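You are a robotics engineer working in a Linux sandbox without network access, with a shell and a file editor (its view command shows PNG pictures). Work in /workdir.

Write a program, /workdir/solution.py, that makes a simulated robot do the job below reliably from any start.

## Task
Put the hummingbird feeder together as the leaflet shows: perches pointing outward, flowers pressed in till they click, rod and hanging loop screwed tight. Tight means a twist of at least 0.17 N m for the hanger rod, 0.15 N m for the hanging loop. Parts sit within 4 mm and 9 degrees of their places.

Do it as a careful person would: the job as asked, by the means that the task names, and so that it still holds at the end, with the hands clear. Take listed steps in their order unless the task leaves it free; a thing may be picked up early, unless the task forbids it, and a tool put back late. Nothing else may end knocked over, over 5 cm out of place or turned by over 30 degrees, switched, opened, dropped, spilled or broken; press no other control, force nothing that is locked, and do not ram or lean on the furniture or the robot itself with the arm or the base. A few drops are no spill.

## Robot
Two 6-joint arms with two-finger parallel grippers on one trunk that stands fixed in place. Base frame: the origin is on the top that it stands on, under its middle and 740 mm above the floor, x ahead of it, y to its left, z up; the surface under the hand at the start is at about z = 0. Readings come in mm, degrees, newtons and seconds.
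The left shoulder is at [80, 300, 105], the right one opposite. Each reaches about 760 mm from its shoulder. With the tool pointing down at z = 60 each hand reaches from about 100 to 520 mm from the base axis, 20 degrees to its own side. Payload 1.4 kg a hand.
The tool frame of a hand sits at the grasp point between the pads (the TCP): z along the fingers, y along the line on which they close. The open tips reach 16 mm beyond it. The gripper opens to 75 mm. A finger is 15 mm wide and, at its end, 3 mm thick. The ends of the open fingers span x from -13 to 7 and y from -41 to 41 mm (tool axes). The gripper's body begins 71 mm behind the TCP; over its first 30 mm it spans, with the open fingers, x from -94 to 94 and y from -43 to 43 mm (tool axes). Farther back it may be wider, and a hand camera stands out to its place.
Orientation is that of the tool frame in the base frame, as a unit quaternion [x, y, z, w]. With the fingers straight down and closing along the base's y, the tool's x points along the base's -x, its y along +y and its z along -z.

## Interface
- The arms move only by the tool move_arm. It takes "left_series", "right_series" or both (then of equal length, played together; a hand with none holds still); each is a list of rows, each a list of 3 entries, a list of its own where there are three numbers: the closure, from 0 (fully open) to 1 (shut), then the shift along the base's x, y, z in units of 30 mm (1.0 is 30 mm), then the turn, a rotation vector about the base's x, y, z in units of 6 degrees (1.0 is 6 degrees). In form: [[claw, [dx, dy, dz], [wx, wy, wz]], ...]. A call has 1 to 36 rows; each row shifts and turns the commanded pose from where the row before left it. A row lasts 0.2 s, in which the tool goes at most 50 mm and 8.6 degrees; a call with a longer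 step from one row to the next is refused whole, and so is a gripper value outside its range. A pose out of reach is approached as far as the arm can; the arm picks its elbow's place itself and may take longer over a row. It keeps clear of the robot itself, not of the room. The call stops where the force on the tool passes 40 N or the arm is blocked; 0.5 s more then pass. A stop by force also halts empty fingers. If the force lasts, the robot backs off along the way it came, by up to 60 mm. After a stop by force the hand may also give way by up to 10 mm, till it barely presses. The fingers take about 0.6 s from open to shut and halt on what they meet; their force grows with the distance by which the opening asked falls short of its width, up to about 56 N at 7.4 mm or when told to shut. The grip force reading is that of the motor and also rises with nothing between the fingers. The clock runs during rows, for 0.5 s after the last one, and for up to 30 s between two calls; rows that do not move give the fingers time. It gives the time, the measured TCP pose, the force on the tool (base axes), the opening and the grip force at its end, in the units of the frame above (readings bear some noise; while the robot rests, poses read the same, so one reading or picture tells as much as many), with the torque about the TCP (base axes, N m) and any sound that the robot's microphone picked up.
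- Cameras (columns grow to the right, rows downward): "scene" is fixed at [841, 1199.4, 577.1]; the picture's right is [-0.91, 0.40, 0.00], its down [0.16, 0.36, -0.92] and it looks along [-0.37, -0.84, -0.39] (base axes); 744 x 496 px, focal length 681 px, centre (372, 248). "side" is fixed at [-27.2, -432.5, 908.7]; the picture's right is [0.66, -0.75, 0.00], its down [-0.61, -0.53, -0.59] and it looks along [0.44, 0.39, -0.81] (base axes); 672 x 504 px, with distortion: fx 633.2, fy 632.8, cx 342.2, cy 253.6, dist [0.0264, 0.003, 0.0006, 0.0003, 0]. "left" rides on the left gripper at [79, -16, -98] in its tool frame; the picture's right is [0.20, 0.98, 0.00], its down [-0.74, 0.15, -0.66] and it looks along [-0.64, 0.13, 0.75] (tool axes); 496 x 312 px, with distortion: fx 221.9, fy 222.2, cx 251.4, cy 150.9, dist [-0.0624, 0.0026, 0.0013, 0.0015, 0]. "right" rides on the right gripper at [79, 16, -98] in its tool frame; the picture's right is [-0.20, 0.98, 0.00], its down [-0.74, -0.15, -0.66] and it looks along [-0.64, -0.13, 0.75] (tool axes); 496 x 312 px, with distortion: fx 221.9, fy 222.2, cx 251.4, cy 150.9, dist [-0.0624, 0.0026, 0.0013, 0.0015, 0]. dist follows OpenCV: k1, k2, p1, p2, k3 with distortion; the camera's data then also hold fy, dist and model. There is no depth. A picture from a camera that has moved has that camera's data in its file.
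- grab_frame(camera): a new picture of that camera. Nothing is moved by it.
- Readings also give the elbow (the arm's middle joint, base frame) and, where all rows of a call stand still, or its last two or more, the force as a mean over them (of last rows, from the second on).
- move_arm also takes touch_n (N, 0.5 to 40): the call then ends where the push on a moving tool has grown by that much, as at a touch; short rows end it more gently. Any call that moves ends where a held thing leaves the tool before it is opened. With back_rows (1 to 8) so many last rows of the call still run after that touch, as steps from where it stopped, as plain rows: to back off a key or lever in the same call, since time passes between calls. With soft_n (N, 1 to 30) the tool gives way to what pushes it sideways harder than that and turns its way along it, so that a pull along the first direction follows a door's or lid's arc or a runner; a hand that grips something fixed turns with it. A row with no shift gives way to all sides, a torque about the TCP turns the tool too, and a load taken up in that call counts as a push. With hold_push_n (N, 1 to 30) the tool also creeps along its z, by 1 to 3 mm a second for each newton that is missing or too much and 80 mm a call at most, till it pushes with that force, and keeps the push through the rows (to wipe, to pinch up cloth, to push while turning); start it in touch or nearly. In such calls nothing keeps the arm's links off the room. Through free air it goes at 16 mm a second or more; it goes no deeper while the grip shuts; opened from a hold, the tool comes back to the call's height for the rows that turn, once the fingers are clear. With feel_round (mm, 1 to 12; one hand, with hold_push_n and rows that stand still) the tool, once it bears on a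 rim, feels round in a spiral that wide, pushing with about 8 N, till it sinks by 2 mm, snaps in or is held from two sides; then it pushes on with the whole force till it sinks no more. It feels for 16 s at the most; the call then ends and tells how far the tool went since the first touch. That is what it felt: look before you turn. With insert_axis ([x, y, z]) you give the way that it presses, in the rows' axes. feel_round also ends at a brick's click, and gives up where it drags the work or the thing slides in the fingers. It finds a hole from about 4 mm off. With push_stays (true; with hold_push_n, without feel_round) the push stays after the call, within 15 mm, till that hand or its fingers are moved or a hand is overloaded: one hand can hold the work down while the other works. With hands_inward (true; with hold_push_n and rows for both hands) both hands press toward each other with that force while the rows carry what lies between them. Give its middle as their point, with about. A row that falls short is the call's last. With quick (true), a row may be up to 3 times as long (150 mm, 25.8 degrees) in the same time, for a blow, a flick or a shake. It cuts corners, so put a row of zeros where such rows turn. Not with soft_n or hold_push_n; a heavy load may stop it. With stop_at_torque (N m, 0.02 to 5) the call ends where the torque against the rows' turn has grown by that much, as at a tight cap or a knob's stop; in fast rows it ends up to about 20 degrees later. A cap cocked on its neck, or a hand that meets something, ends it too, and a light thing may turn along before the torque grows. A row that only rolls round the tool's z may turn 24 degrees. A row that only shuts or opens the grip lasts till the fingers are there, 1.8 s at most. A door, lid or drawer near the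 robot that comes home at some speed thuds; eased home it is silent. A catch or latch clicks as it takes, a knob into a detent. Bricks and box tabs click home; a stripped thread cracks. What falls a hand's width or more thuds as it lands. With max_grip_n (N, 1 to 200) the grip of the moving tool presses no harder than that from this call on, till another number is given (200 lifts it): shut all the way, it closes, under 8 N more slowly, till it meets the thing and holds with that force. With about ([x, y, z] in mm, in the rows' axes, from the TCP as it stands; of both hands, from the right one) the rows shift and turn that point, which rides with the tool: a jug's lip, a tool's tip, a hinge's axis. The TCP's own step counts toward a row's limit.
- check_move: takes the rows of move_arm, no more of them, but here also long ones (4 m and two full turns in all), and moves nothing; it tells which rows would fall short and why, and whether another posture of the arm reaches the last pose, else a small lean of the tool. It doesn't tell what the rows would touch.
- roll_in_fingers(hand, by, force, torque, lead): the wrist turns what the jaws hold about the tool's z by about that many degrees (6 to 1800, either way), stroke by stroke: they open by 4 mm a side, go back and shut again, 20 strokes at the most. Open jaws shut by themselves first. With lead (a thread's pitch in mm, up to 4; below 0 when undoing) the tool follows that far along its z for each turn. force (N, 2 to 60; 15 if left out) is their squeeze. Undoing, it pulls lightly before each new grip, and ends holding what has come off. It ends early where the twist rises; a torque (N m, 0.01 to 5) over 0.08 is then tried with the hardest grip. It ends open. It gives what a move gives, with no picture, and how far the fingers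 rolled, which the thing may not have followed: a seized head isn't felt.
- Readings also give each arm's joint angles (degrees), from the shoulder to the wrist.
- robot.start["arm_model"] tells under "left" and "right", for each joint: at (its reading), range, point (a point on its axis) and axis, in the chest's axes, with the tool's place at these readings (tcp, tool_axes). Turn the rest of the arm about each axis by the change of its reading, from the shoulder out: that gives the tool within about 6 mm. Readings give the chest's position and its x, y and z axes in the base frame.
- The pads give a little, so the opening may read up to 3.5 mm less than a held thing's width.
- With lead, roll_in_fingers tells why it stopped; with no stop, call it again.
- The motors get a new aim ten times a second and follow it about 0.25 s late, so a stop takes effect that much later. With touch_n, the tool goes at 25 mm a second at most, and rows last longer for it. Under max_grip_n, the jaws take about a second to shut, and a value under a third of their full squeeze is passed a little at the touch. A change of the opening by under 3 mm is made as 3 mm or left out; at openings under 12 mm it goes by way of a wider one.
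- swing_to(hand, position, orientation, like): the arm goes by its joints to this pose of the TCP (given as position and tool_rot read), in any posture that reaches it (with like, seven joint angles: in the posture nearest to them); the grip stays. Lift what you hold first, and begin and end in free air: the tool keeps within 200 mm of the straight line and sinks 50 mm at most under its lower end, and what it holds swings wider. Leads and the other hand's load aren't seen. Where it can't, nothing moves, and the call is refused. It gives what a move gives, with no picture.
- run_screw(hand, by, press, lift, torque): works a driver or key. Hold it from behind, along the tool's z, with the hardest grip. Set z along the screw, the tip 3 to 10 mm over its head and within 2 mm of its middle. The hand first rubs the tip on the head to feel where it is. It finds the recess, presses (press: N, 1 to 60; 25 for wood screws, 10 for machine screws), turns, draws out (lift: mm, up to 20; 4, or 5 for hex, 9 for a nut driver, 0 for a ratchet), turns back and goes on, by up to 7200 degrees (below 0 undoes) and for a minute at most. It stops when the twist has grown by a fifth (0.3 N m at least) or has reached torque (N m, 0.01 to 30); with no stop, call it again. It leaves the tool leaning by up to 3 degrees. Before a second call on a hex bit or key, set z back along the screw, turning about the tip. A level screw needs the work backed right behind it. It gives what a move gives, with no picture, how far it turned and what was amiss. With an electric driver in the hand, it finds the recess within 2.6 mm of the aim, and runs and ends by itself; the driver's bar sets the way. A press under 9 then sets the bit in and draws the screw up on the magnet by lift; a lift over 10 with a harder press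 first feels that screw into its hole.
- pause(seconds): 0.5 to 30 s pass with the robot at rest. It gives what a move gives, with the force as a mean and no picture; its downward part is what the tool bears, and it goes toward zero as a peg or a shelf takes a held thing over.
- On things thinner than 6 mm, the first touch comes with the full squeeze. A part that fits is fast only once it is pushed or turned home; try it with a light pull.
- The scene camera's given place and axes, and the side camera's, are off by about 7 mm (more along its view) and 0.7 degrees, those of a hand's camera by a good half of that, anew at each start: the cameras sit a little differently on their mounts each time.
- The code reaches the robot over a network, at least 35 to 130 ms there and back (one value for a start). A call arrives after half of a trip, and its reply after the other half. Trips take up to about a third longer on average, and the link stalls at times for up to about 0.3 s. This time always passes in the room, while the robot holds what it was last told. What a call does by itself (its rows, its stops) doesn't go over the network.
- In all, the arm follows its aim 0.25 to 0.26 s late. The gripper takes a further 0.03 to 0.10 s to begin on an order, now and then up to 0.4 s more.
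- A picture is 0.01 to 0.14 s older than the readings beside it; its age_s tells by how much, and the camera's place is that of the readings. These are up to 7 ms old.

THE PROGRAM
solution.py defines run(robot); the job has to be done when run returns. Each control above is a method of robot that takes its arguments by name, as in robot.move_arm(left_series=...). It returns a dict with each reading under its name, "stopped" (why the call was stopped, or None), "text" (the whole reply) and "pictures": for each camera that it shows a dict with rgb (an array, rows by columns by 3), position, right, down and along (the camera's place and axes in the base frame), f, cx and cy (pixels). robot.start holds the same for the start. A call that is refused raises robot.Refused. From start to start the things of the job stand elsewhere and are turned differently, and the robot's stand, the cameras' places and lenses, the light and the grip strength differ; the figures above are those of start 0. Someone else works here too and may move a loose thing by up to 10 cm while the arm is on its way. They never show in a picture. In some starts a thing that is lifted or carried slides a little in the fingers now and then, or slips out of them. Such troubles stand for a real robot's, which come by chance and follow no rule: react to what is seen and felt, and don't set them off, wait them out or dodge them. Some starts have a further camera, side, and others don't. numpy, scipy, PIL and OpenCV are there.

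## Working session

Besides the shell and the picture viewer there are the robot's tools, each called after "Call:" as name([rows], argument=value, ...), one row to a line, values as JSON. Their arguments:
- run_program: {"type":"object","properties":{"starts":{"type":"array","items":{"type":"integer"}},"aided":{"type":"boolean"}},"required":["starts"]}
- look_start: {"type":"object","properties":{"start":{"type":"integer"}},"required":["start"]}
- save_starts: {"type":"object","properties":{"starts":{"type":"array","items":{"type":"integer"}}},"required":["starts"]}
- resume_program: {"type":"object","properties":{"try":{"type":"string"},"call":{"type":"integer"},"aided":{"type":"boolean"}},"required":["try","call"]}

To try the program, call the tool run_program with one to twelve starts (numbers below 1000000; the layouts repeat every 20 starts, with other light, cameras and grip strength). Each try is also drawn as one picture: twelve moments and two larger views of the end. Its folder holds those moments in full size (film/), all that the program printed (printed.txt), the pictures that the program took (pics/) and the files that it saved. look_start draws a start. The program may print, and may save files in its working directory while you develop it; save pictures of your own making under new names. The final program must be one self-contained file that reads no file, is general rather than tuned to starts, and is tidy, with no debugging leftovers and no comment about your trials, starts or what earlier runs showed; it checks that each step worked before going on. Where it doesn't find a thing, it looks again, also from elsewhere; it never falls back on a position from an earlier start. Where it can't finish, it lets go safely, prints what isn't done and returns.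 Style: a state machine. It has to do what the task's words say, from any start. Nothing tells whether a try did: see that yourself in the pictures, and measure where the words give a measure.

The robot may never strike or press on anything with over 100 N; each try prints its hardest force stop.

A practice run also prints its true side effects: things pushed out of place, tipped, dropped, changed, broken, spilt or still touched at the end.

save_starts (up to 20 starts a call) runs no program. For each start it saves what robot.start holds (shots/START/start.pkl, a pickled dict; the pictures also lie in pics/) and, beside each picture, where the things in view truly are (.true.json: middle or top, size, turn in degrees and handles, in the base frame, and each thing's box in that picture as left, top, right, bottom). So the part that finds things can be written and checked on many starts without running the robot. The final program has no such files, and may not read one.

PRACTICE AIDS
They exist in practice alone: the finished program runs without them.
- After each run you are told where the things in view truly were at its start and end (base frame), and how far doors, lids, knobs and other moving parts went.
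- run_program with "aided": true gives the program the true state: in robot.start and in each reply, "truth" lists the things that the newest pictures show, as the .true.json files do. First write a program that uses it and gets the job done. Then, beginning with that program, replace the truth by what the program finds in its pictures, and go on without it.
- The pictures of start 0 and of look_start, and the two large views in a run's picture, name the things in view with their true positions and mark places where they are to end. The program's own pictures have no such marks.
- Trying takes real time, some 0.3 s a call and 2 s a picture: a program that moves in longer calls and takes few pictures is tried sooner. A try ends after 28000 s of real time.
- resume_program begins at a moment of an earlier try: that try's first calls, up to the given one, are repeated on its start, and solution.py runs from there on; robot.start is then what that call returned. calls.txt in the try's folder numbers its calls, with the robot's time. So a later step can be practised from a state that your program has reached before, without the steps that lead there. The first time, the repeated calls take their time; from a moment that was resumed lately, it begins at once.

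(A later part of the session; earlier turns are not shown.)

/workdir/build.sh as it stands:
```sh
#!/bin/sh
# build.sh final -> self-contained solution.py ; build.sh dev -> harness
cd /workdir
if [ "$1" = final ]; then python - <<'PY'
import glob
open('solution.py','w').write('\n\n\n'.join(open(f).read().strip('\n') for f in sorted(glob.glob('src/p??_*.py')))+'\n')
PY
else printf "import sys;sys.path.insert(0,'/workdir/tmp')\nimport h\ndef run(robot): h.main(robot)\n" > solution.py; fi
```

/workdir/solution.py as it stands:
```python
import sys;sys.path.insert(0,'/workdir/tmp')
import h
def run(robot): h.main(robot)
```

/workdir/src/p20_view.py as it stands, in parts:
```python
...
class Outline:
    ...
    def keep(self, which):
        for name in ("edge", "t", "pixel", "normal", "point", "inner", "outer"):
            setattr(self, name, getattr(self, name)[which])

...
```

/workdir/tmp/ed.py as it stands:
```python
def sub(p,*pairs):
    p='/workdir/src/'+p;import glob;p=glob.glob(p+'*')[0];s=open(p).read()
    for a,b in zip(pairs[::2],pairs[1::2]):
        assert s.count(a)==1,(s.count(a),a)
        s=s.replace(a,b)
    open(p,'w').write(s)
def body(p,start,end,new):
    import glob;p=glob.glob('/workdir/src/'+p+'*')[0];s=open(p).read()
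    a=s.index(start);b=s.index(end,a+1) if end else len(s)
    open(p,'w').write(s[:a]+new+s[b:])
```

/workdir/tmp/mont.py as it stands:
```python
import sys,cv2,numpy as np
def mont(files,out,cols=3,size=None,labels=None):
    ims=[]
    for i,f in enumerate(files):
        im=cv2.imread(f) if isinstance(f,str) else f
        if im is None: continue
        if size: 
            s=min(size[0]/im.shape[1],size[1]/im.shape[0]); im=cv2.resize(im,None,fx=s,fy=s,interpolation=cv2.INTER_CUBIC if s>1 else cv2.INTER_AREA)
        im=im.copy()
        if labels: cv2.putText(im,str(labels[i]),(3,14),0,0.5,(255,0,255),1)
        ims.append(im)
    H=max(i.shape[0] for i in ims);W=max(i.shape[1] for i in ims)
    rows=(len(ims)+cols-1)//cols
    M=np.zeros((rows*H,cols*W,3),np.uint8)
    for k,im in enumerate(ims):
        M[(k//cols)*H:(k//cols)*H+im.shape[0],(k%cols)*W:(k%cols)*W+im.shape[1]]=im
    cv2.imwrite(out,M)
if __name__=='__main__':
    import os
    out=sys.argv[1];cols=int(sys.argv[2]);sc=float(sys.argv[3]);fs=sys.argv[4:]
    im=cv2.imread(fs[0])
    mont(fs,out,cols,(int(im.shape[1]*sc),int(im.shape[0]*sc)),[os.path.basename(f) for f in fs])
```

```bash
cd /workdir && cat src/p50* src/p60*
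```

```text
# ---------------------------------------------------------------- things and the room they take
def block(x0, x1, y0, y1, z0, z1, T=np.eye(4)):
    low, high = np.array([x0, y0, z0], float), np.array([x1, y1, z1], float)
    return inv(T @ shift(*(low + high) / 2)), (high - low) / 2, 0.0, np.inf


def drum(r, z0, z1, T=np.eye(4), wall=np.inf):
    return block(-r, r, -r, r, z0, z1, T)[:2] + (r, wall)


def distance_to(solids, points):
    """Signed distance from points to the nearest of some blocks and drums."""
    nearest = np.full(len(points), np.inf)
    for frame, half, rounding, wall in solids:
        x, y, z = (np.abs(apply(frame, points)) - half + (rounding, rounding, 0)).T
        flat = np.hypot(np.maximum(x, 0), np.maximum(y, 0)) + np.minimum(np.maximum(x, y), 0) - rounding
        flat = np.maximum(flat, -flat - wall)
        nearest = np.minimum(nearest, np.hypot(np.maximum(flat, 0), np.maximum(z, 0)) + np.minimum(np.maximum(flat, z), 0))
    return nearest


class Kind:
    """A sort of thing: its mesh for the cameras and its solids for keeping clear of it."""

    def __init__(self, name, mesh, solids, repeat=0, rests=(), handy=1, steady=20):
        self.name, self.mesh, self.solids, self.material = name, mesh, solids, mesh.material[0]
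        self.repeat = repeat   # degrees about its axis after which it looks the same; 0 if it is round
        self.rests = [unit(up) for up in rests]   # what points up in the ways it lies by itself; the handiest first
        self.handy = handy     # from how many of those it can be mounted
        self.steady = steady   # degrees by which it may be tipped out of those and still fall back
        self.centre = (mesh.V.min(0) + mesh.V.max(0)) / 2
        self.size = np.linalg.norm(mesh.V - self.centre, axis=1).max()
        ends = mesh.V[mesh.edges()[0]]
        points = np.vstack([ends[:, 0] + t * (ends[:, 1] - ends[:, 0]) for t in (0, 0.25, 0.5, 0.75)])
        points = points[np.unique(np.round(points / (self.size / 3.5)), axis=0, return_index=True)[1]]
        self.balls = np.c_[points, np.full(len(points), 2.0)]

    def ups(self, rests):
        """Some rests with their look-alikes."""
        return np.array([rz(turn * DEG) @ up for up in rests for turn in range(0, 360 if up[2] < 0.999 else 1, self.repeat or 60)])


QUARTERS = [pose(rz(k * np.pi / 2)) for k in range(4)]
BASIN = Kind("basin", make_basin(), [drum(71.1, 0, RIM_Z, wall=8), drum(64, 0, 7.8), block(-7, 7, -7, 7, 0, 51.6), drum(3, 0, 67.3)]
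             + [block(64, 94.7, -9, 9, 8, SOCKET_Z, T) for T in QUARTERS], 90, [UP])
COVER = Kind("cover", make_cover(), [drum(74.5, 0, 5.7), drum(16.8, 0, 19.4)], 90, [UP, -UP])
FLOWER = Kind("flower", make_flower(), [drum(4, 0, 12), drum(15.5, 11.9, 20.5)], 72, [UP, -UP, (0.67, 0, 0.74)], steady=6)
PERCH = Kind("perch", make_perch(), [block(-4, 4, -4, 4, 0, 17), block(-6.6, 6.6, -6.6, 6.6, 17.3, 30.5), block(0, 32, -2.9, 2.9, 23, 28.8),
                                     block(29.1, 34.9, -21, 21, 23, 28.8)], 360, [(-0.61, 0, 0.79), (0.36, 0.93, 0), (0.36, -0.93, 0), (0.09, 0, -1)])
MOAT = Kind("moat", make_moat(), [drum(24.7, 0, 19.6)], 0, [UP, -UP])
ROD = Kind("rod", make_rod(), [drum(12.1, 0, 17), drum(3.8, 0, 72), drum(8.9, 71.6, 74.7), drum(2.8, 0, 106.2)], 0, [UP, (1, 0, -0.05)], steady=10)
LOOP = Kind("loop", make_loop(), [drum(9.9, 0, 17), drum(16.2, -2.6, 2.6, pose(rx(np.pi / 2), (0, 0, 32.4)), 5.1)], 180, [UP, (0.1, 0.97, -0.2)], 2)
TRAY = Kind("tray", box(-58, 58, -115, 115, 0, 22, WOOD), [block(-58, 58, -115, 115, 0, 22)])
BOARD = Kind("board", box(-25, 25, -85, 85, 0, 12, WOOD), [block(-25, 25, -85, 85, 0, 12)] + [drum(2.5, 0, 21, shift(y=y)) for y in (-60, 60)])
LEAFLET = Kind("leaflet", loft([rect(0, 5, -210, 210, 0), rect(186, 191, -210, 210, 265)], PAPER),
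               [block(-4, 150, -214, 214, 0, 335, pose(ry(35 * DEG)))])

# Room that the arms keep out of until the things that may stand in it have been found.
UNSEEN_PARTS = Kind("low parts", box(0, 900, -800, 800, 0, 45, NOTHING), [block(0, 900, -800, 800, 0, 45)])
UNSEEN_ROD = Kind("rod", box(260, 900, -800, 800, 0, 130, NOTHING), [block(260, 900, -800, 800, 0, 130)])
UNSEEN_LEAFLET = Kind("leaflet", box(485, 900, -800, 800, 0, 280, NOTHING), [block(0, 300, -800, 800, 0, 340, pose(ry(35 * DEG), (485, 0, 0)))])


class Thing:
    """Something on the table. Once it is mounted, place is its pose in the basin's frame; tight tells that it is fast there."""

    def __init__(self, kind, T):
        self.kind, self.T, self.place, self.tight = kind, T, None, False

    @property
    def centre(self):
        return apply(self.T, self.kind.centre)


TRUNK = [drum(62, 0, 70), drum(44, 0, 900)]
FEET = [solid for T in (shift(60, 300), shift(60, -300)) for solid in (drum(62, 0, 150, T), block(-38, 38, -102, 102, 0, 22, T))]
STAND = TRUNK + FEET


class World:
    def __init__(self, arms):
        self.arms, self.things = arms, []
        self.failed = []   # tool poses at which a part could not be taken

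    def all(self, kind):
        return [thing for thing in self.things if thing.kind is kind]

    def add(self, kind, T, views):
        self.things.append(Thing(kind, T))
        for view in views:
            view.explain(kind.mesh.at(T))
        return self.things[-1]

    def meshes_near(self, spot, radius, but=()):
        """The things that may hide something near a spot, as one mesh."""
        meshes = [thing.kind.mesh.at(thing.T) for thing in self.things if thing not in but and thing.kind.material != NOTHING
                  and distance_to(thing.kind.solids, apply(inv(thing.T), [(*spot[:2], 10)]))[0] < radius]
        return union(meshes) if meshes else None

    def drop(self, kind):
        self.things = [thing for thing in self.things if thing.kind is not kind]

    def explain(self, views, bearers=()):
        """Marks in some views what the things found so far account for; other parts may lie on those of some kinds."""
        for view, thing in itertools.product(views, self.things):
            if thing.kind.material != NOTHING:
                view.explain(thing.kind.mesh.at(thing.T), thing.kind in bearers)

    def room(self, points, but=()):
        """The distance from points to the nearest thing or part of the robot's stand."""
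        flat = points.reshape(-1, 3)
        distances = [distance_to(thing.kind.solids, apply(inv(thing.T), flat)) for thing in self.things if thing not in but]
        return np.min(distances + [distance_to(STAND, flat)], 0).reshape(points.shape[:-1])

    def other(self, arm):
        return next(a for a in self.arms if a is not arm)

    def look(self, arm):
        """A view through an arm's camera."""
        view = arm.picture()
        view.mate, view.white = self.other(arm).bent, arm.white
        return self.frame(view)

    def frame(self, view):
        """Works out where a view was taken from and what of the robot is in its way."""
        arm, mate = view.arm, self.other(view.arm)
        view.T = arm.tools(view.bent + arm.offsets)[0] @ arm.mount
        view.blockers = gripper_mesh(view.opening).at(inv(arm.mount))
        own = arm.body(view.bent + arm.offsets, np.zeros((0, 4)))[0, :sum(map(len, LINK_BALLS[:2]))]
        view.hide(np.vstack([own, mate.body(view.mate + mate.offsets, hand_balls(mate.side, WIDEST))[0]]))
        return view

    def clearance(self, arm, Q, tool_balls, skip=(), other=True, far=45.0):
        """For each posture, the least distance from the arm to the table, the things and the rest of the robot."""
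        balls = arm.body(Q, tool_balls)
        centres, radii = balls[..., :3], balls[..., 3] + 0.4 * np.clip(balls[..., 3] - 4, 0, 10)
        room = np.minimum(centres[..., 2] - radii, far)
        carried = [a.load for a in self.arms]
        for thing in self.things:
            if thing not in skip and thing not in carried:
                close = ((centres - thing.centre) ** 2).sum(-1) < (thing.kind.size + radii + far) ** 2
                room[close] = np.minimum(room[close], distance_to(thing.kind.solids, apply(inv(thing.T), centres[close])) - radii[close])
        upper, links = len(LINK_BALLS[0]), sum(map(len, LINK_BALLS[:2]))
        close = centres[..., 0] < 125 + radii + far
        room[close] = np.minimum(room[close], distance_to(TRUNK, centres[close]) - radii[close])
        close[:, :links] = False
        room[close] = np.minimum(room[close], distance_to(FEET, centres[close]) - radii[close] - 4 * (radii[close] > 8))
        big = links + np.flatnonzero(radii[0, links:] > 8)
        room = np.minimum(room.min(1), ball_gaps(balls[:, big], balls[:, :upper]))
        if other:
            mate = self.other(arm)
            theirs = mate.body(mate.q, mate.balls())
            room = np.minimum(room, ball_gaps(coarse(balls), coarse(theirs)) - 15)
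        return room

    def way(self, arm, goal, tool_balls):
        """Corner postures of a way to a goal posture, as high and wide of things as is handy."""
        start = arm.q
        ends = self.clearance(arm, np.array([start, goal]), tool_balls)
        least = min(arm.room(start), arm.room(goal), 0) - 1.5

        def strain(a, b, wish):
            """The cost of a leg; infinite if it comes too near anything."""
            Q = np.linspace(a, b, int(np.abs((b - a) * LEVERS).sum() / 16) + 2)
            away = np.abs((Q[:, None] - [start, goal]) * LEVERS).sum(-1)
            need = np.minimum((np.minimum(ends, wish) - 1.5 + 0.005 * (wish - 5) * away).min(1), wish)
            room = self.clearance(arm, Q, tool_balls)
            return np.inf if (room < need).any() or arm.room(Q).min() < least else 16 * (1 + 5 * (1 - room / 45)).sum()

        def cost(corners, wish):
            total = 60 * len(corners)
            for a, b in zip([start] + corners, corners):
                total += strain(a, b, wish) if total < np.inf else 0
            return total

        def lifted(q, share):
            return q + share * (RAISED - q) * (0, 1, 1, 0.5, 0, 0)

        def astray(q):
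            return np.clip(lifted(q, random.uniform()) + random.normal(0, 0.3, 6) * random.uniform(), LOWEST + 0.1, HIGHEST - 0.1)

        plain = [[goal], [lifted((start + goal) / 2, 0.4), goal]] + [[lifted(start, s), lifted(goal, s), goal] for s in (0.2, 0.45, 1)]
        random = np.random.default_rng(0)
        for wish in (16, 10, 5):
            for batch in range(5):
                ways = [[astray(start), astray(goal), goal] for _ in range(10)] if batch else plain
                costs = [cost(corners, wish) for corners in ways]
                if min(costs) < np.inf:
                    return ways[int(np.argmin(costs))]
        arm.shunned.append(goal)
        raise Trouble(f"no free way for the {arm.name} arm")

    def way_out(self, arm, width, far):
        """The cost and the postures of the clearest straight way out of a tight spot: up or, for an empty hand, back."""
        T, ways = arm.pose, []
        for back in (0,) if arm.load else (0, 0.5, 1):
            direction = unit((1 - back) * UP - back * T[:3, 2])
            path = arm.reach(np.array([moved(T, step * direction) for step in np.linspace(0, far, 11)]))
            path = np.vstack([arm.q, path[1:][np.minimum.accumulate(arm.room(path[1:])) > -2]])
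            room = self.clearance(arm, path, arm.balls(width), other=False, far=12)
            ways.append((np.exp(-room / 1.5).sum() + 0.3 * back + 0.5 * (11 - len(path)), path))
        return min(ways, key=lambda way: way[0])

    def go(self, arm, goal):
        """Takes an arm to a tool pose or a posture through free air."""
        arm.travel(self.way(arm, goal if goal.ndim == 1 else arm.reach(goal), arm.balls()))

    def park(self, arm):
        q = RAISED + (arm.side * 40 * DEG, 0, 0, 0, 0, 0)
        if np.abs(arm.q - q).max() > 8 * DEG:
            self.go(arm, q)


RAISED = np.array([0, -22, 62, 75, 0, 0]) * DEG
LEVERS = np.array([450, 450, 400, 260, 180, 130.0])


def coarse(balls):
    """Fewer balls for the same body: the small ones are thinned out and swollen."""
    small = np.flatnonzero(balls[0, :, 3] <= 8)
    return np.concatenate([np.delete(balls, small, 1), balls[:, small[::5]] + (0, 0, 0, 5)], 1)


def ball_gaps(A, B):
    """The least gap between two sets of balls, for each of a stack of postures."""
    squares = (A[..., :3] ** 2).sum(-1)[..., None] + (B[..., :3] ** 2).sum(-1)[:, None] - 2 * A[..., :3] @ B[..., :3].transpose(0, 2, 1)
    return (np.sqrt(np.maximum(squares, 0)) - A[..., 3:] - B[:, None, :, 3]).min((1, 2))


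# ---------------------------------------------------------------- calibration
def vantages(world, arm, point, near, far, count=500, room=25.0, steepest=55, seed=0):
    """Postures, drawn at random, from which the hand's camera sees a point between the open fingers."""
    random = np.random.default_rng(seed)
    lean, toward, roll = random.uniform(0, 1, (3, count)) * [[steepest * DEG], [2 * np.pi], [2 * np.pi]]
    tools = spins(2, toward) @ spins(1, lean) @ spins(2, roll) @ pose(DOWNWARD)
    seen = np.c_[random.uniform(-0.12, 0.12, count), random.uniform(-0.38, -0.25, count), np.ones(count)]
    seen = apply(arm.mount, seen * random.uniform(near, far, (count, 1)))
    tools[:, :3, 3] = point - np.einsum("nij,nj->ni", tools[:, :3, :3], seen)
    eyes = (tools @ arm.mount)[:, :3, 3]
    Q = arm.reach(tools)
    Q = Q[(arm.room(Q) > 6) & (np.abs(Q[:, 4]) < 62 * DEG) & (unit(eyes - point)[:, 2] > 0.5)]
    return Q[world.clearance(arm, Q, arm.balls()) >= room] if len(Q) else Q


def finger_shadow(arm):
    """The pixels of a hand's camera that its own open gripper covers, with a margin."""
    view = View(arm.robot.start["pictures"][arm.name], stated_mount(arm.side))
    return view, cv2.dilate(view.silhouette(gripper_mesh(WIDEST)), np.ones((17, 17), np.uint8)) > 0


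def lookouts(world, arm, spots, count, seed=0):
    """High postures from which the hand's camera gets several good looks at each of some spots."""
    random = np.random.default_rng(seed)
    Q = random.uniform(np.array([-75, -40, 25, 20, -70, -112]) * DEG, np.array([75, 60, 120, 82, 70, 112]) * DEG, (12000, 6))
    cameras = arm.tools(Q) @ arm.mount
    Q = Q[(cameras[:, 2, 2] < -0.72) & (np.abs(cameras[:, 2, 3] - 340) < 110) & (arm.room(Q) > 5)][:500]
    Q = Q[world.clearance(arm, Q, arm.balls()) >= 35]
    view, shadow = finger_shadow(arm)
    quality = []
    for camera in arm.tools(Q) @ arm.mount:
        P = apply(inv(camera), spots)
        pixels, sight = view.pixels(P), spots - camera[:3, 3]
        seen = view.inside(pixels, 18) & (P[:, 2] > 0.6 * np.linalg.norm(P, axis=1))
        seen[seen] = ~shadow[tuple(pixels[seen, ::-1].astype(int).T)]
        quality.append(seen * np.minimum(330 / np.linalg.norm(P, axis=1), 1) ** 2 * np.clip(-2.5 * unit(sight)[:, 2] - 0.8, 0, 1))
    chosen, wanted = [], np.ones(len(spots))
    while len(chosen) < min(count, len(Q)):
        apart = np.min([np.linalg.norm(Q - q, axis=1) for q in chosen] + [np.ones(len(Q))], 0)
        best = int(np.argmax(quality @ wanted * apart))
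        chosen.append(Q[best])
        wanted = wanted * (1 - 0.7 * quality[best])
    return tour(arm.q, chosen)


def tour(start, postures):
    """Postures in a handy order."""
    order, left = [start], list(postures)
    while left:
        order.append(left.pop(int(np.abs((np.array(left) - order[-1]) * LEVERS).sum(1).argmin())))
    return order[1:]


def varied(Q, start, count):
    """Some of the postures, far apart from each other, in a handy order."""
    weights, chosen = np.array([1, 1, 1, 1.5, 1.5, 0.6]), [Q[np.linalg.norm(Q - Q.mean(0), axis=1).argmin()]]
    while len(chosen) < min(count, len(Q)):
        chosen.append(Q[np.linalg.norm((Q[:, None] - chosen) * weights, axis=2).min(1).argmax()])
    return tour(start, chosen)


def handy(arm, Q, point, count):
    """Some of the postures that see a point from different sides and are quickly reached one after the other."""
    sight, chosen, taken = unit((arm.tools(Q) @ arm.mount)[:, :3, 3] - point), [arm.q], np.zeros(len(Q))
    while len(chosen) <= min(count, len(Q)):
        best = int(np.argmin(np.abs((Q - chosen[-1]) * LEVERS).sum(1) + 600 * (1 - sight[:, 2]) + taken))
        chosen.append(Q[best])
        taken = taken + 2000 * np.exp(-(1 - sight @ sight[best]) / 0.08)
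    return chosen[1:]


def whitener(info, shift_mm, turn_deg):
    """Scales a pose's misfit by its uncertainty, with a floor for what the models leave out."""
    return np.linalg.cholesky(np.linalg.inv(np.linalg.inv(info) + np.linalg.inv(spread(shift_mm, turn_deg)))).T


def fit_fingers(arm, views):
    """Where an arm's own open fingers lie in its pictures, in the frame of the stated camera mount."""
    mount, mesh = stated_mount(arm.side), finger_mesh(WIDEST)
    own = [copy.copy(view) for view in views if view.arm is arm and view.opening > WIDEST - 0.5][-6:]
    for view in own:
        view.T, view.blockers = mount, jaw_base_mesh(WIDEST).at(inv(mount))
    return fit(own, mesh, np.eye(4), spread(4, 0.35), reach=16, centre=mount[:3, 3])


class Sighting:
    """A level-standing thing as fitted in one view, in the frame of that view's camera."""

    def __init__(self, view, thing, found):
        self.arm, self.bent, self.thing = view.arm, view.bent, thing
        self.T = inv(view.T) @ found.T
        self.scale = whitener(found.info, 0.4, 0.12) @ np.kron(np.eye(2), view.T[:3, :3])


CALIBRATION_SPREAD = np.r_[4, 4, 4, np.array([0.3, 0.3, 0.3, 0.7, 0.5, 0.5, 2.5, 2.5, 2.5, 0.3, 0.6]) * DEG, 4, 4, 4]


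def arm_model(side, x):
    """Base, joint offsets and camera mount for parameters in units of their usual spread."""
    mount_shift, mount_turn, offsets, lean, tcp_shift = np.split(x * CALIBRATION_SPREAD, [3, 6, 12, 14])
    R, q = rx(lean[0]) @ ry(lean[1] - 0.8 * DEG), np.array([0, 25, 76, 79, 0, 0]) * DEG
    base = pose(R, forward(side, q)[:3, 3] + tcp_shift - R @ forward(side, q + offsets)[:3, 3])
    return base, offsets, shift(*mount_shift) @ stated_mount(side) @ pose(rotation(mount_turn))


def calibrate(arms, sightings, fingers):
    """Sets the arms' models and the things' poses so that all sightings agree. Returns each one's misfit."""
    things = list(dict.fromkeys(s.thing for s in sightings))
    size = len(CALIBRATION_SPREAD)
    order = [k for arm in arms for k, s in enumerate(sightings) if s.arm is arm]

    def placed(x):
        return {thing: pose(rz(turn * DEG + heading(thing.T[:3, 0])), (thing.T[0, 3] + dx, thing.T[1, 3] + dy, 0))
                for thing, (dx, dy, turn) in zip(things, x[size * len(arms):].reshape(-1, 3))}

    def misfits(x):
        poses, seen, own = placed(x), [], []
        for arm, values in zip(arms, np.split(x[:size * len(arms)], len(arms))):
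            base, offsets, mount = arm_model(arm.side, values)
            mine = [s for s in sightings if s.arm is arm]
            cameras = base @ link_frames(arm.side, np.array([s.bent for s in mine]) + offsets)[-1] @ mount
            expected, found = np.linalg.inv(cameras) @ [poses[s.thing] for s in mine], np.array([s.T for s in mine])
            shifts = [((a - b) @ np.r_[s.thing.kind.centre, 1])[:3] for a, b, s in zip(expected, found, mine)]
            turns = rotvec(expected[:, :3, :3] @ found[:, :3, :3].transpose(0, 2, 1))
            seen += [s.scale @ miss for s, miss in zip(mine, np.c_[shifts, turns])]
            stated = stated_mount(arm.side)
            own.append(whitener(fingers[arm].info, 0.4, 0.25) @ difference(stated @ inv(mount), fingers[arm].T, stated[:3, 3]))
        return np.array(seen + own)

    x = np.zeros(size * len(arms) + 3 * len(things))
    weights = np.r_[np.ones(size * len(arms)), np.full(3 * len(things), 0.02)]
    for tolerance in (30, 2.5):
        x = least_squares(lambda x: np.r_[misfits(x).ravel(), x * weights], x, loss="cauchy", f_scale=tolerance, ftol=1e-4, max_nfev=25).x
    result = np.linalg.norm(misfits(x), axis=1)[np.argsort(order)]
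    for thing, T in placed(x).items():
        thing.T = T
    for arm, values in zip(arms, np.split(x[:size * len(arms)], len(arms))):
        arm.base, arm.offsets, arm.mount = arm_model(arm.side, values)
    return result
```

```bash
cd /workdir && cat src/p70*
```

```text
# ---------------------------------------------------------------- finding things
SPACING = 4.0
TABLE = np.stack(np.meshgrid(np.arange(40, 720, SPACING), np.arange(-720, 720, SPACING), indexing="ij"), -1)


def on_table(z, cells=TABLE):
    return np.concatenate([cells, np.full(cells.shape[:-1] + (1,), float(z))], -1)


def agreement(views, images, points):
    """What the views, on average, show at some points; low where hardly any of them sees the point."""
    total, weight = np.zeros(points.shape[:-1]), 0.15
    for view, image in zip(views, images):
        P = apply(inv(view.T), points.reshape(-1, 3))
        distance = np.linalg.norm(P, axis=1)
        pixels = view.pixels(P).reshape(points.shape[:-1] + (2,))
        seen = ((P[:, 2] > 0.55 * distance) * np.minimum(350 / distance, 1) ** 2).reshape(total.shape)
        seen = seen * view.inside(pixels) * sample(view.clear, pixels)
        total, weight = total + seen * sample(image, pixels), weight + seen
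    return total / weight


def around(spot, radius):
    return np.linalg.norm(TABLE - spot[:2], axis=-1) < radius


def peaks(level, apart, least, most=12):
    """The cells of a map of the table that stand out, the highest first."""
    level, found = level.copy(), []
    while len(found) < most and level.max() > least:
        cell = np.unravel_index(level.argmax(), level.shape)
        found.append(cell)
        level[around(TABLE[cell], apart)] = 0
    return found


def smooth(image, sigma):
    return cv2.GaussianBlur(image, (0, 0), sigma)


def credit(found):
    return found.score * min(found.seen / 250, 1)


def sight_basin(view, mesh, T, turns=(0,)):
    """The basin, with what is on it, as one view has it, when the view's own pose may be some degrees off."""
    if not view.inside(view.project(apply(T, BASIN.centre)), 25)[0]:
        return Fit(T)
    T = best_shift(view, mesh, T, 42)
    return max((fit([view], mesh, T @ pose(rz(turn * DEG)), spread(25, 8), reach=16, most=400) for turn in turns), key=credit)


def levelled(T):
    return pose(rz(heading(T[:3, 0])), (*T[:2, 3], 0))


def find_basin(views, mesh, facing=0.0):
    """The pose of the basin, turned by at most an eighth from a heading; None if it isn't seen."""
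    colour = RED if RED in mesh.material else GREEN
    level = smooth(agreement(views, [view.chance(colour) for view in views], on_table(30)), 30 / SPACING)
    for cell in peaks(level, 120, 0.15, 4):
        T = pose(rz(facing), (*TABLE[cell], 0))
        found = max([Fit(T)] + [sight_basin(view, mesh, T, range(-45, 45, 15)) for view in best_views(views, apply(T, BASIN.centre), 3)], key=credit)
        if credit(found) > 0.6:
            return levelled(found.T)
    return None


def edge_probes(start, end, inward):
    """Points (x, y, z, weight) along both sides of an edge; those on the thing count for it, the others against."""
    line = np.linspace(start, end, int(norm(np.subtract(end, start)) / 12) + 1)
    return np.vstack([np.c_[line + k * np.array(inward), np.full(len(line), np.sign(k))] for k in (-14, -6, 6, 14)])


def rim_probes(kind):
    x, y, z = kind.mesh.V.max(0)
    return np.vstack([edge_probes((s * x, -y, z), (s * x, y, z), (-s, 0, 0)) for s in (1, -1)]
                     + [edge_probes((-x, s * y, z), (x, s * y, z), (0, -s, 0)) for s in (1, -1)])


FURNISHINGS = [(TRAY, rim_probes(TRAY), range(-90, 90, 3)), (BOARD, rim_probes(BOARD), range(-90, 90, 3)),
               (LEAFLET, np.vstack([edge_probes((0, -210, 2), (0, 210, 2), (1, 0, 0))]
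                                   + [edge_probes((0.7 * z - 12, s * 210, z), (0.7 * z + 12, s * 210, z), (0, -s, 0))
                                      for s in (1, -1) for z in (20, 45, 70)]), range(-45, 45, 2))]


def find_furnishing(views, kind, probes, turns):
    """Slides the probes of a large thing over the table; returns the best pose and how well it suits."""
    images = [view.news(kind.material) for view in views]
    levels = {z: agreement(views, images, on_table(z)) for z in set(probes[:, 2])}
    best, half = (0.0, None), int(kind.size / SPACING) + 6
    for turn in turns:
        cells = np.round((probes[:, :3] @ rz(turn * DEG).T)[:, :2] / SPACING).astype(int) + half
        score = 0
        for z, level in levels.items():
            kernel, rows = np.zeros((2 * half + 1,) * 2), probes[:, 2] == z
            np.add.at(kernel, tuple(cells[rows].T), probes[rows, 3])
            score = score + cv2.filter2D(level, -1, kernel * 2 / len(probes), borderType=cv2.BORDER_CONSTANT)
        if score.max() > best[0]:
            best = score.max(), pose(rz(turn * DEG), (*TABLE[np.unravel_index(score.argmax(), score.shape)], 0))
    return best


def spread_directions(count):
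    k = np.arange(count)
    return (spins(2, k * 2.39996) @ spins(1, np.arccos(1 - 2 * k / k[-1])))[:, :3, 2]


def attitudes(kind):
    """Groups of ways in which a part may be turned: any way at all, and then round each of its rests."""
    turns, tilts = spins(2, np.arange(0, 360, 18) * DEG), np.array([pose(align(UP, axis)) for axis in spread_directions(150)])
    return [(tilts[:, None] @ turns[:kind.repeat // 18 if kind.repeat > 90 else 1]).reshape(-1, 4, 4)] + [
        turns[:20 if abs(up[2]) < 0.9999 or kind.repeat > 90 else 1] @ pose(align(up, UP)) for up in kind.rests]


def surface_points(mesh, count):
    """Points spread evenly over a mesh, a little way under its surface."""
    random = np.random.default_rng(0)
    corners = mesh.V[mesh.F]
    area = np.linalg.norm(np.cross(corners[:, 1] - corners[:, 0], corners[:, 2] - corners[:, 0]), axis=1)
    faces = random.choice(len(area), 20 * count, p=area / area.sum())
    points = (random.dirichlet(np.ones(3), len(faces))[:, :, None] * corners[faces]).sum(1) - mesh.N[faces]
    chosen, away = [], np.full(len(points), np.inf)
    while len(chosen) < count:
        chosen.append(points[away.argmax()])
        away = np.minimum(away, np.linalg.norm(points - chosen[-1], axis=1))
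    return np.array(chosen)


def best_views(views, point, count):
    """Some good views of a point, from different directions."""
    worth, sight = np.array([view.worth(point) for view in views]), unit([view.T[:3, 3] - point for view in views])
    chosen = []
    while len(chosen) < count and worth.max() > 0.1:
        k = int(worth.argmax())
        chosen.append(views[k])
        worth *= 1 - 0.5 * np.exp(-(1 - sight @ sight[k]) / 0.05)
        worth[k] = 0
    return chosen


def coverage(views, gains, mesh):
    """The area (square mm) of its own colour that a mesh covers, less that of other colours, as the views have it."""
    middle = mesh.V.mean(0)
    return np.mean([cv2.sumElems(gain * view.silhouette(mesh))[0] * (apply(inv(view.T), middle)[2] / view.focal[0]) ** 2
                    for view, gain in zip(views, gains)])


def likely_poses(views, kind, spot):
    """For each group of attitudes, poses near a spot in which a part lies within what the views show of its colour."""
    voxel, slack = kind.size / 12, 7
    side, height = np.arange(-13 - slack, 14 + slack) * voxel, np.arange(26 + int(40 / voxel) + 1) * voxel
    grid = np.stack(np.meshgrid(spot[0] + side, spot[1] + side, height, indexing="ij"), -1)
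    volume = agreement(views, [smooth(view.news(kind.material), 0.8) for view in views], grid.reshape(len(side), -1, 3))
    volume, strides = volume.astype(np.float32).ravel(), np.array([len(side) * len(height), len(height), 1])
    groups = attitudes(kind)
    poses = np.vstack(groups)
    poses[:, :2, 3] = -(poses[:, :2, :3] @ kind.centre)
    poses[:, 2, 3] = -(poses[:, 2, :3] @ kind.mesh.V.T).min(1)
    points = surface_points(kind.mesh, 40) @ poses[:, :3, :3].transpose(0, 2, 1) + poses[:, None, :3, 3]
    cells = np.round(points / voxel + (13 + slack, 13 + slack, 0)).astype(int) @ strides
    steps = np.array(list(itertools.product(range(-slack, slack + 1), range(-slack, slack + 1), {round(z / voxel) for z in (0, 6, 12, 22, 40)})))
    scores = np.array([volume[cells + step @ strides].mean(1) - 0.04 * (step[2] > 0) for step in steps])
    poses[:, :3, 3] += steps[scores.argmax(0)] * voxel + (*spot[:2], 0)
    ends = np.cumsum([len(group) for group in groups])
    return [group[np.argsort(-score)[:100]] for group, score in zip(np.split(poses, ends[:-1]), np.split(scores.max(0), ends[:-1]))]


def distinct(kind, poses, count):
    """The first few of some poses that differ clearly in how the part lies."""
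    chosen = []
    for T in poses:
        if all((gap(T, other)[1] if kind.repeat > 90 else angle_between(T[:3, 2], other[:3, 2]) / DEG) > 28 for other in chosen):
            chosen.append(T)
        if len(chosen) == count:
            break
    return chosen


def other_turns(kind, T):
    """A pose with others about the part's axis, close enough together for its holes or petals to be matched."""
    half = kind.repeat // 2 if kind.repeat <= 90 else 0
    return [T @ pose(rz(turn * DEG)) for turn in range(-half, max(half, 1), min(18, int(460 / kind.size)))]


def upturned(kind, T):
    """Poses of a flat part the other way up: turned over about its middle, and about its widest section."""
    V = kind.mesh.V
    waist = np.average(V[:, 2], weights=(V[:, :2] ** 2).sum(1))
    others = [turned(T, rotation(np.pi * T[:3, 0]), apply(T, (0, 0, z))) for z in (kind.centre[2], waist) if kind.repeat <= 90]
    return [moved(other, -min(apply(other, V)[:, 2].min(), 0) * UP) for other in others]


def settled(kind, T):
    """A part that seems nearly upright, or nearly on the table, is taken to be quite so."""
    axis = T[:3, 2] * np.sign(T[2, 2])
    T = turned(T, align(axis, UP), apply(T, kind.centre)) if axis[2] > 0.98 else T
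    lowest = apply(T, kind.mesh.V)[:, 2].min()
    return moved(T, -lowest * UP) if lowest < 3.5 else T


def locate(views, kind, spot, others):
    """Fits a part near a spot on the table, however it lies."""
    views = best_views(views, np.r_[spot[:2], 12], 6)
    if len(views) < 2:
        return Fit(None)
    groups, views = likely_poses(views, kind, spot), views[:4]
    gains = [(view.chance(kind.material) - 0.4) / 0.6 * view.clear * (1 - view.known) for view in views]
    poses = [T for group in groups for T in distinct(kind, sorted(group, key=lambda T: -coverage(views, gains, kind.mesh.at(T))),
                                                      4 if group is groups[0] else 2)]
    fits = [fit(views, kind.mesh, T, spread(6, 12), others, reach=4, most=160) for T in poses]
    most = max([coverage(views, gains, kind.mesh.at(found.T)) for found in fits] + [1])

    def merit(found):
        mesh = kind.mesh.at(found.T)
        sunk, afloat = max(-mesh.V[:, 2].min() - 2, 0), max(mesh.V[:, 2].min() - 2, 0)
        rest = 0.1 * sunk + min(0.05 * afloat, 0.3 if others is None else 0.1) + 0.1 * (kind.repeat <= 90 and found.T[2, 2] < -0.5)
        return found.score + 2 * found.detail + coverage(views, gains, mesh) / most - rest

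    def best_of(found, ways_up):
        rivals = [fit(views, kind.mesh, T, spread(4, 10), others, reach=4, most=160) for way_up in ways_up for T in other_turns(kind, way_up)]
        return max([found] + rivals, key=merit)

    found = max(fits, key=merit)
    found = best_of(found, [found.T])
    found = best_of(found, upturned(kind, found.T))
    return found if coverage(views, gains, kind.mesh.at(found.T)) > 0 else Fit(None)


def colour_map(views, kind):
    """How much the views agree, at each cell of the table, on a small thing of a part's colour that is not yet accounted for."""
    images = [smooth(view.news(kind.material), 1.0) for view in views]
    level = np.max([agreement(views, images, on_table(z)) for z in (5, 16, 28, 42, 54)], 0) ** 2
    level = smooth(level, (32 if kind is COVER else 5) / SPACING) - smooth(level, 1.5 * kind.size / SPACING)
    return level * (distance_to(STAND, on_table(5).reshape(-1, 3)) > 2).reshape(level.shape)


def find_parts(world, views, kind, count, least):
    """Adds up to so many parts of a kind that fit with the least score; returns the spots that need a closer look."""
    level, within, doubtful = colour_map(views, kind), True, []
    while count and len(doubtful) < 4 and level.max() > 0.03:
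        spot = TABLE[np.unravel_index(level.argmax(), level.shape)]
        found = locate(views, kind, spot, world.meshes_near(spot, kind.size + 20))
        within = within & ~around(spot, 0.7 * kind.size)
        if found.score > least:
            world.add(kind, settled(kind, found.T), views)
            count -= 1
            level = colour_map(views, kind) if count else level
        else:
            doubtful.append((found.score + level.max(), spot))
        level = level * within
    return [spot for _, spot in sorted(doubtful, key=lambda pair: -pair[0])]


def better(found, rivals, margin=0.08):
    """A fit, unless one of some others is clearly better."""
    best = max(rivals, key=lambda rival: rival.score, default=found)
    return best if best.score > found.score + margin else found


def true_turn(views, kind, found, info, others):
    """Tries the cover at other turns, since only its small holes tell how it is turned."""
    turns = other_turns(kind, found.T) if kind is COVER and found.score < 0.9 else ()
    return better(found, [fit(views, kind.mesh, T, info, others, reach=4) for T in turns], 0.05)


def refit(views, thing, others):
    """Fits a part that should lie about where it did, nearly as high and as tilted."""
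    kind, tolerance = thing.kind, spread((8, 8, 1.2), (2.5, 2.5, 8))
    found = fit(views, kind.mesh, best_shift(views[0], kind.mesh, thing.T, 14, others), tolerance, others, prior=thing.T)
    return true_turn(views, kind, found, tolerance, others)


def fit_held(view, move, others=None):
    """Fits the thing in an arm's fingers; it may have slid, or swung round the line on which they close."""
    kind, grip, tool = move.thing.kind, move.grip, move.arm.pose
    prior = tool @ grip.squared(move.arm.hold)
    tolerance, pivot = grip.play(prior, tool[:3, 1]), np.array(grip.spot, float)
    found = true_turn([view], kind, fit([view], kind.mesh, tool @ move.arm.hold, tolerance, others, prior=prior, centre=pivot), tolerance, others)
    for swings in ((0,), (-15, 15), (-35, 35)):
        guesses = [turned(prior, rotation(tool[:3, 1] * swing * DEG), apply(prior, pivot)) for swing in swings if found.score < 0.7]
        found = better(found, [fit([view], kind.mesh, best_shift(view, kind.mesh, T, 16, others), tolerance / 3, others, prior=T, centre=pivot)
                               for T in guesses])
    return found


def vagueness(view, point):
    """The covariance of a point that one view has placed: it tells directions far better than distances."""
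    sight = unit(point - view.T[:3, 3])
    return 0.35 ** 2 * np.eye(3) + 2.5 ** 2 * np.outer(sight, sight)


def origin_doubt(view, mesh, T, others):
    """The covariance that a fit in a view would leave for a mesh's origin."""
    outline = Outline(view, mesh, T, others, 80)
    outline.keep(outline.border())
    J = pixel_jacobian(view, T, outline, T[:3, 3])[1]
    return np.linalg.inv(spread(3, 3) + J.T @ J * outline.spacing / 12)[:3, :3]


def watching_posture(world, arm, seed):
    """A posture from which an arm's camera best sees what the other hand's camera leaves in doubt about its load."""
    holder = world.other(arm)
    T, mesh, view = holder.pose @ holder.hold, holder.load.kind.mesh, finger_shadow(arm)[0]
    view.T = holder.pose @ holder.mount
    own = np.linalg.inv(vagueness(view, T[:3, 3]))
    others = world.meshes_near(T[:3, 3], 80, [holder.load]) + gripper_mesh(holder.width).at(holder.pose)

    def doubt(q):
        view.T = arm.tools(q)[0] @ arm.mount
        theirs = vagueness(view, T[:3, 3]) + origin_doubt(view, mesh, T, others)
        return np.diag(np.linalg.inv(own + np.linalg.inv(theirs))) @ (1, 1, 0.2) + 0.001 * norm(T[:3, 3] - view.T[:3, 3])

    return min(vantages(world, arm, T[:3, 3], 170, 280, 5000, 30, 80, seed)[:80], key=doubt, default=None)
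```

View /workdir/runs/060_start232/film.png

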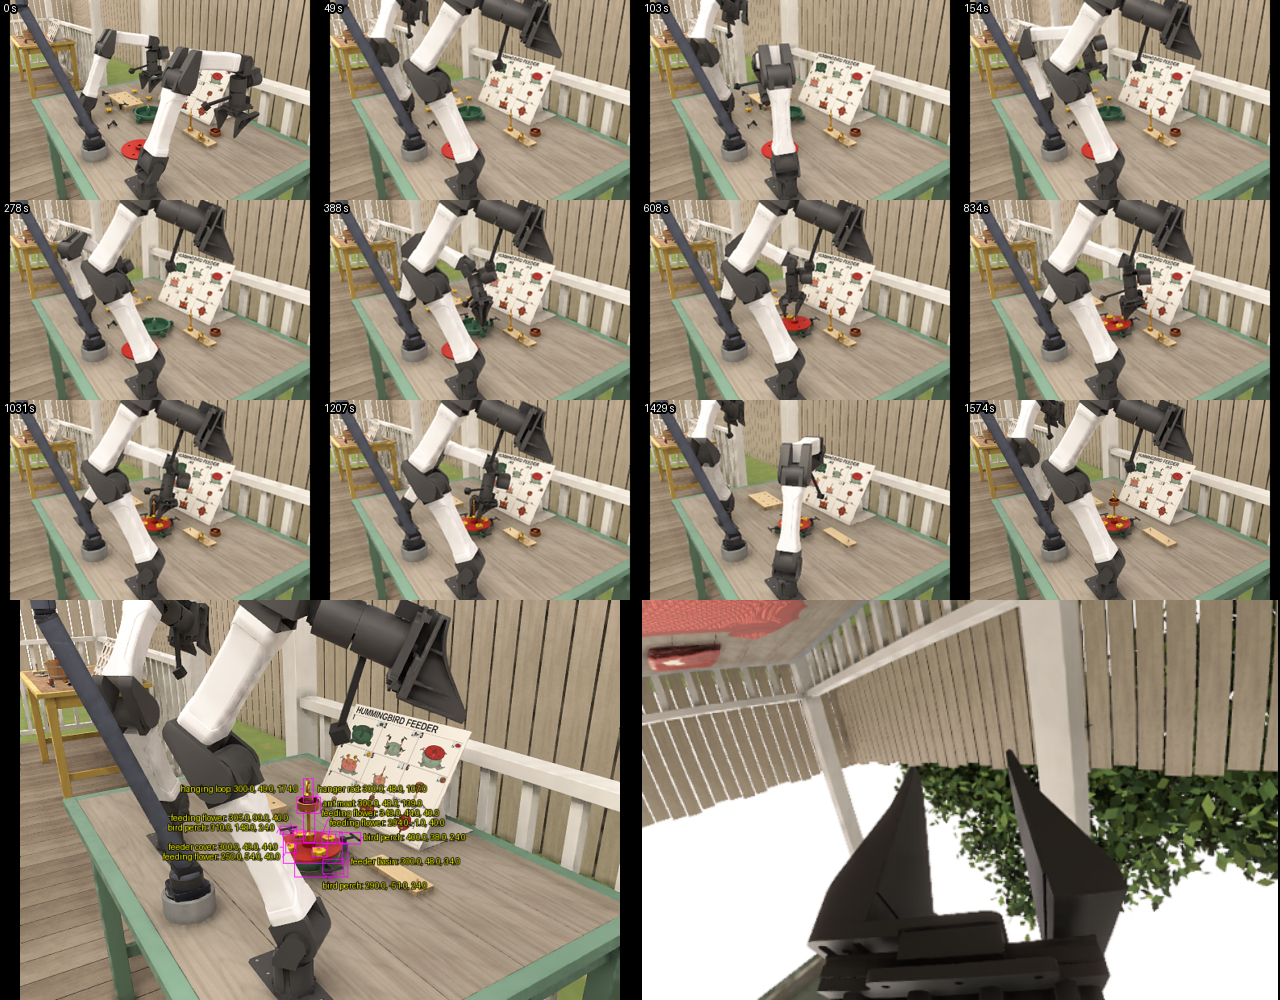

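```bash
cd /workdir && grep -n "X_AXIS\|\.edge\b\|\.t\b\|\.reply\|outline\.all\|self\.all\|o\.all" src/p*.py | cut -c1-160; grep -ln "X_AXIS" tmp/*.py; cat tmp/dev.py | head -30; ls runs/060_start232 runs/060_start232/film
```

```text
src/p00_head.py:16:X_AXIS, Y_AXIS, UP = np.eye(3)
src/p20_view.py:162:        self.edge, self.t = E[shown[k]], t
src/p20_view.py:169:        self.all = len(P)
src/p40_arm.py:55:        self.reply, key = reply, self.name + "_"
tmp/solution_051.py
tmp/xlib.py
import sys,glob,pickle,time,json,os
sys.path.insert(0,'/workdir/tmp')
for _f in sorted(glob.glob('/workdir/src/p[0-9][0-9]_*.py')): exec(compile(open(_f).read(),_f,'exec'))
from mont import mont
np.set_printoptions(precision=2,suppress=True,linewidth=200)
def overlay(view,items,half=None,size=380,gam=0.7,centre=None,others=None):
    """items: list of (mesh,T)"""
    outs=[Outline(view,m,T,others,500) for m,T in items]
    px=np.vstack([o.pixel for o in outs])
    if centre is None: centre=(px.min(0)+px.max(0))/2 if len(px) else view.centre
    if half is None: half=(px.max(0)-px.min(0)).max()/2+8 if len(px) else 100
    s=size/2/half
    M=np.array([[s,0,(half-centre[0])*s],[0,s,(half-centre[1])*s]],float)
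    im=cv2.warpAffine(np.ascontiguousarray(view.rgb[:,:,::-1]),M,(size,size),flags=cv2.INTER_CUBIC)
    im=(255*(np.clip(im,0,255)/255.)**gam).astype(np.uint8)
    for o in outs:
        for p,b in zip(o.pixel,o.border()):
            q=(p-centre+half)*s
            cv2.circle(im,(int(q[0]*16),int(q[1]*16)),14,(255,0,255) if b else (255,255,0),-1,cv2.LINE_AA,4)
    return im
def label(im,t):
    cv2.putText(im,str(t),(3,14),0,0.5,(0,0,0),3);cv2.putText(im,str(t),(3,14),0,0.5,(255,255,255),1);return im
runs/060_start232:
calls.txt
film
film.png
log.txt
m0.png
m1.png
m2.png
m3.png
pics
printed.txt
solution.py
st
tiles.pkl
vrec.pkl

runs/060_start232/film:
00_0s.png
01_49s.png
02_103s.png
03_154s.png
04_278s.png
05_388s.png
06_608s.png
07_834s.png
08_1031s.png
09_1207s.png
10_1429s.png
11_1574s.png
```

```bash
cd /workdir/tmp && cat > e_tidy.py <<'EOF'
from ed import *
sub('p00','X_AXIS, Y_AXIS, UP = np.eye(3)','Y_AXIS, UP = np.eye(3)[1:]')
sub('p20','        self.edge, self.t = E[shown[k]], t\n','','        self.all = len(P)\n','','("edge", "t", "pixel",','("pixel",')
sub('p40','self.reply, key = reply, self.name + "_"','key = self.name + "_"')
EOF
python e_tidy.py
cat >> dev.py <<'EOF'
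X_AXIS=np.eye(3)[0]
_take=Arm.take
def _t(s,r): s.reply=r;_take(s,r)
Arm.take=_t
EOF
cd .. && ./build.sh final && python - <<'EOF'
import ast,re,collections
s=open('/workdir/solution.py').read();t=ast.parse(s)
words=collections.Counter(re.findall(r'[A-Za-z_]\w*',s))
defs=set()
for n in ast.walk(t):
    if isinstance(n,(ast.FunctionDef,ast.ClassDef)): defs.add(n.name)
    if isinstance(n,ast.Name) and isinstance(n.ctx,ast.Store): defs.add(n.id)
    if isinstance(n,ast.Attribute) and isinstance(n.ctx,ast.Store): defs.add(n.attr)
    if isinstance(n,ast.arg): defs.add(n.arg)
print('once:',[d for d in defs if words[d]<2])
loads={n.attr for n in ast.walk(t) if isinstance(n,ast.Attribute) and isinstance(n.ctx,ast.Load)}
print('attrs never read:',{n.attr for n in ast.walk(t) if isinstance(n,ast.Attribute) and isinstance(n.ctx,ast.Store)}-loads)
# unused locals/args per function
for f in ast.walk(t):
    if isinstance(f,ast.FunctionDef):
        st={n.id for n in ast.walk(f) if isinstance(n,ast.Name) and isinstance(n.ctx,ast.Store)}|{a.arg for a in f.args.args}
        ld={n.id for n in ast.walk(f) if isinstance(n,ast.Name) and isinstance(n.ctx,ast.Load)}
        u=st-ld-{'_','self'}
        if u: print(f.name,u)
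print(len(s.splitlines()),max(map(len,s.splitlines())), re.findall(r'\bopen\(|pickle|truth|import os',s))
EOF
python -c "import solution" && cp solution.py tmp/solution_061.py && cp -r src tmp/src_bak_061; grep -n "#" solution.py | grep -iv "# ----" | cut -c1-190
```

```text
once: ['__add__']
attrs never read: set()
2666 155 []
271:        self.clear = np.ones((self.height, self.width), np.float32)   # 0 where the robot is in the way
272:        self.known = np.zeros_like(self.clear)                        # 1 where a thing that has been found shows
380:    if material == COPPER:   # paler where it shines
385:    if material == BLACK:   # bluer than the shadows on the table
585:# A finger in slices along the tool's z: z, back edge, front edge, inner face, outer face.
708:STIFFNESS = np.array([80, 80, 80, 10, 10, 10.0])                 # N m for a radian
709:FRICTION = np.array([0.29, 0.32, 0.32, 0.52, 0.58, 0.48]) * DEG  # how far an unloaded joint trails its aim
710:DRAG = 0.115 / STIFFNESS                                         # and how much farther for a N m of load
711:GIVE = np.array([0.04, 0.04, 0.05, 0.33, 0.7, 0.4]) * DEG        # unread bending for a N m
712:PLAY = np.array([0.1, 0.05, 0.01, 0.01, 0.03, 0.05]) * DEG       # unread slack in the gears
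751:        self.push = FREE               # force and torque that the tool is told to exert
753:        self.load = self.hold = None   # the thing in the fingers, and its pose in the tool's frame
754:        self.heard, self.white = "", None   # sounds so far; the table's colour in this arm's camera
756:        self.shunned = []              # postures that the arm has failed to get to
965:        self.repeat = repeat   # degrees about its axis after which it looks the same; 0 if it is round
966:        self.rests = [unit(up) for up in rests]   # what points up in the ways it lies by itself; the handiest first
967:        self.handy = handy     # from how many of those it can be mounted
968:        self.steady = steady   # degrees by which it may be tipped out of those and still fall back
996:# Room that the arms keep out of until the things that may stand in it have been found.
1021:        self.failed = []   # tool poses at which a part could not be taken
1777:# Grips that do for laying a part down elsewhere, but not for putting it in.
1786:LIFT, SLACK = 35.0, 12.0   # how high a thing is lifted straight up; how much wider than it the jaws open
1851:        self.mounts = False   # whether the goal is the part's seat
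2009:WANTED = [(COVER, 1), (FLOWER, 4), (MOAT, 1), (ROD, 1), (LOOP, 1), (PERCH, 4)]   # the plainest colours first
2011:PATIENCE, MOST_STATES = 12, 900   # setbacks in a row without a part gained; states in all
2012:AMPLE, TIGHT, BARELY_TIGHT = 0.4, 0.27, 0.19   # N m: the twist aimed at; what will do; what will do if the pads keep slipping
2013:IDLE_TWIST = 0.06                              # what the motors' friction adds to the reading
2025:        self.views, self.leads = [], []   # views that still show how things lie; spots worth a closer look
2026:        self.taps = []                    # by how much the part seemed too high whenever it met the rim of its socket
2027:        self.missed = None                # where a part was last given up for lost
```

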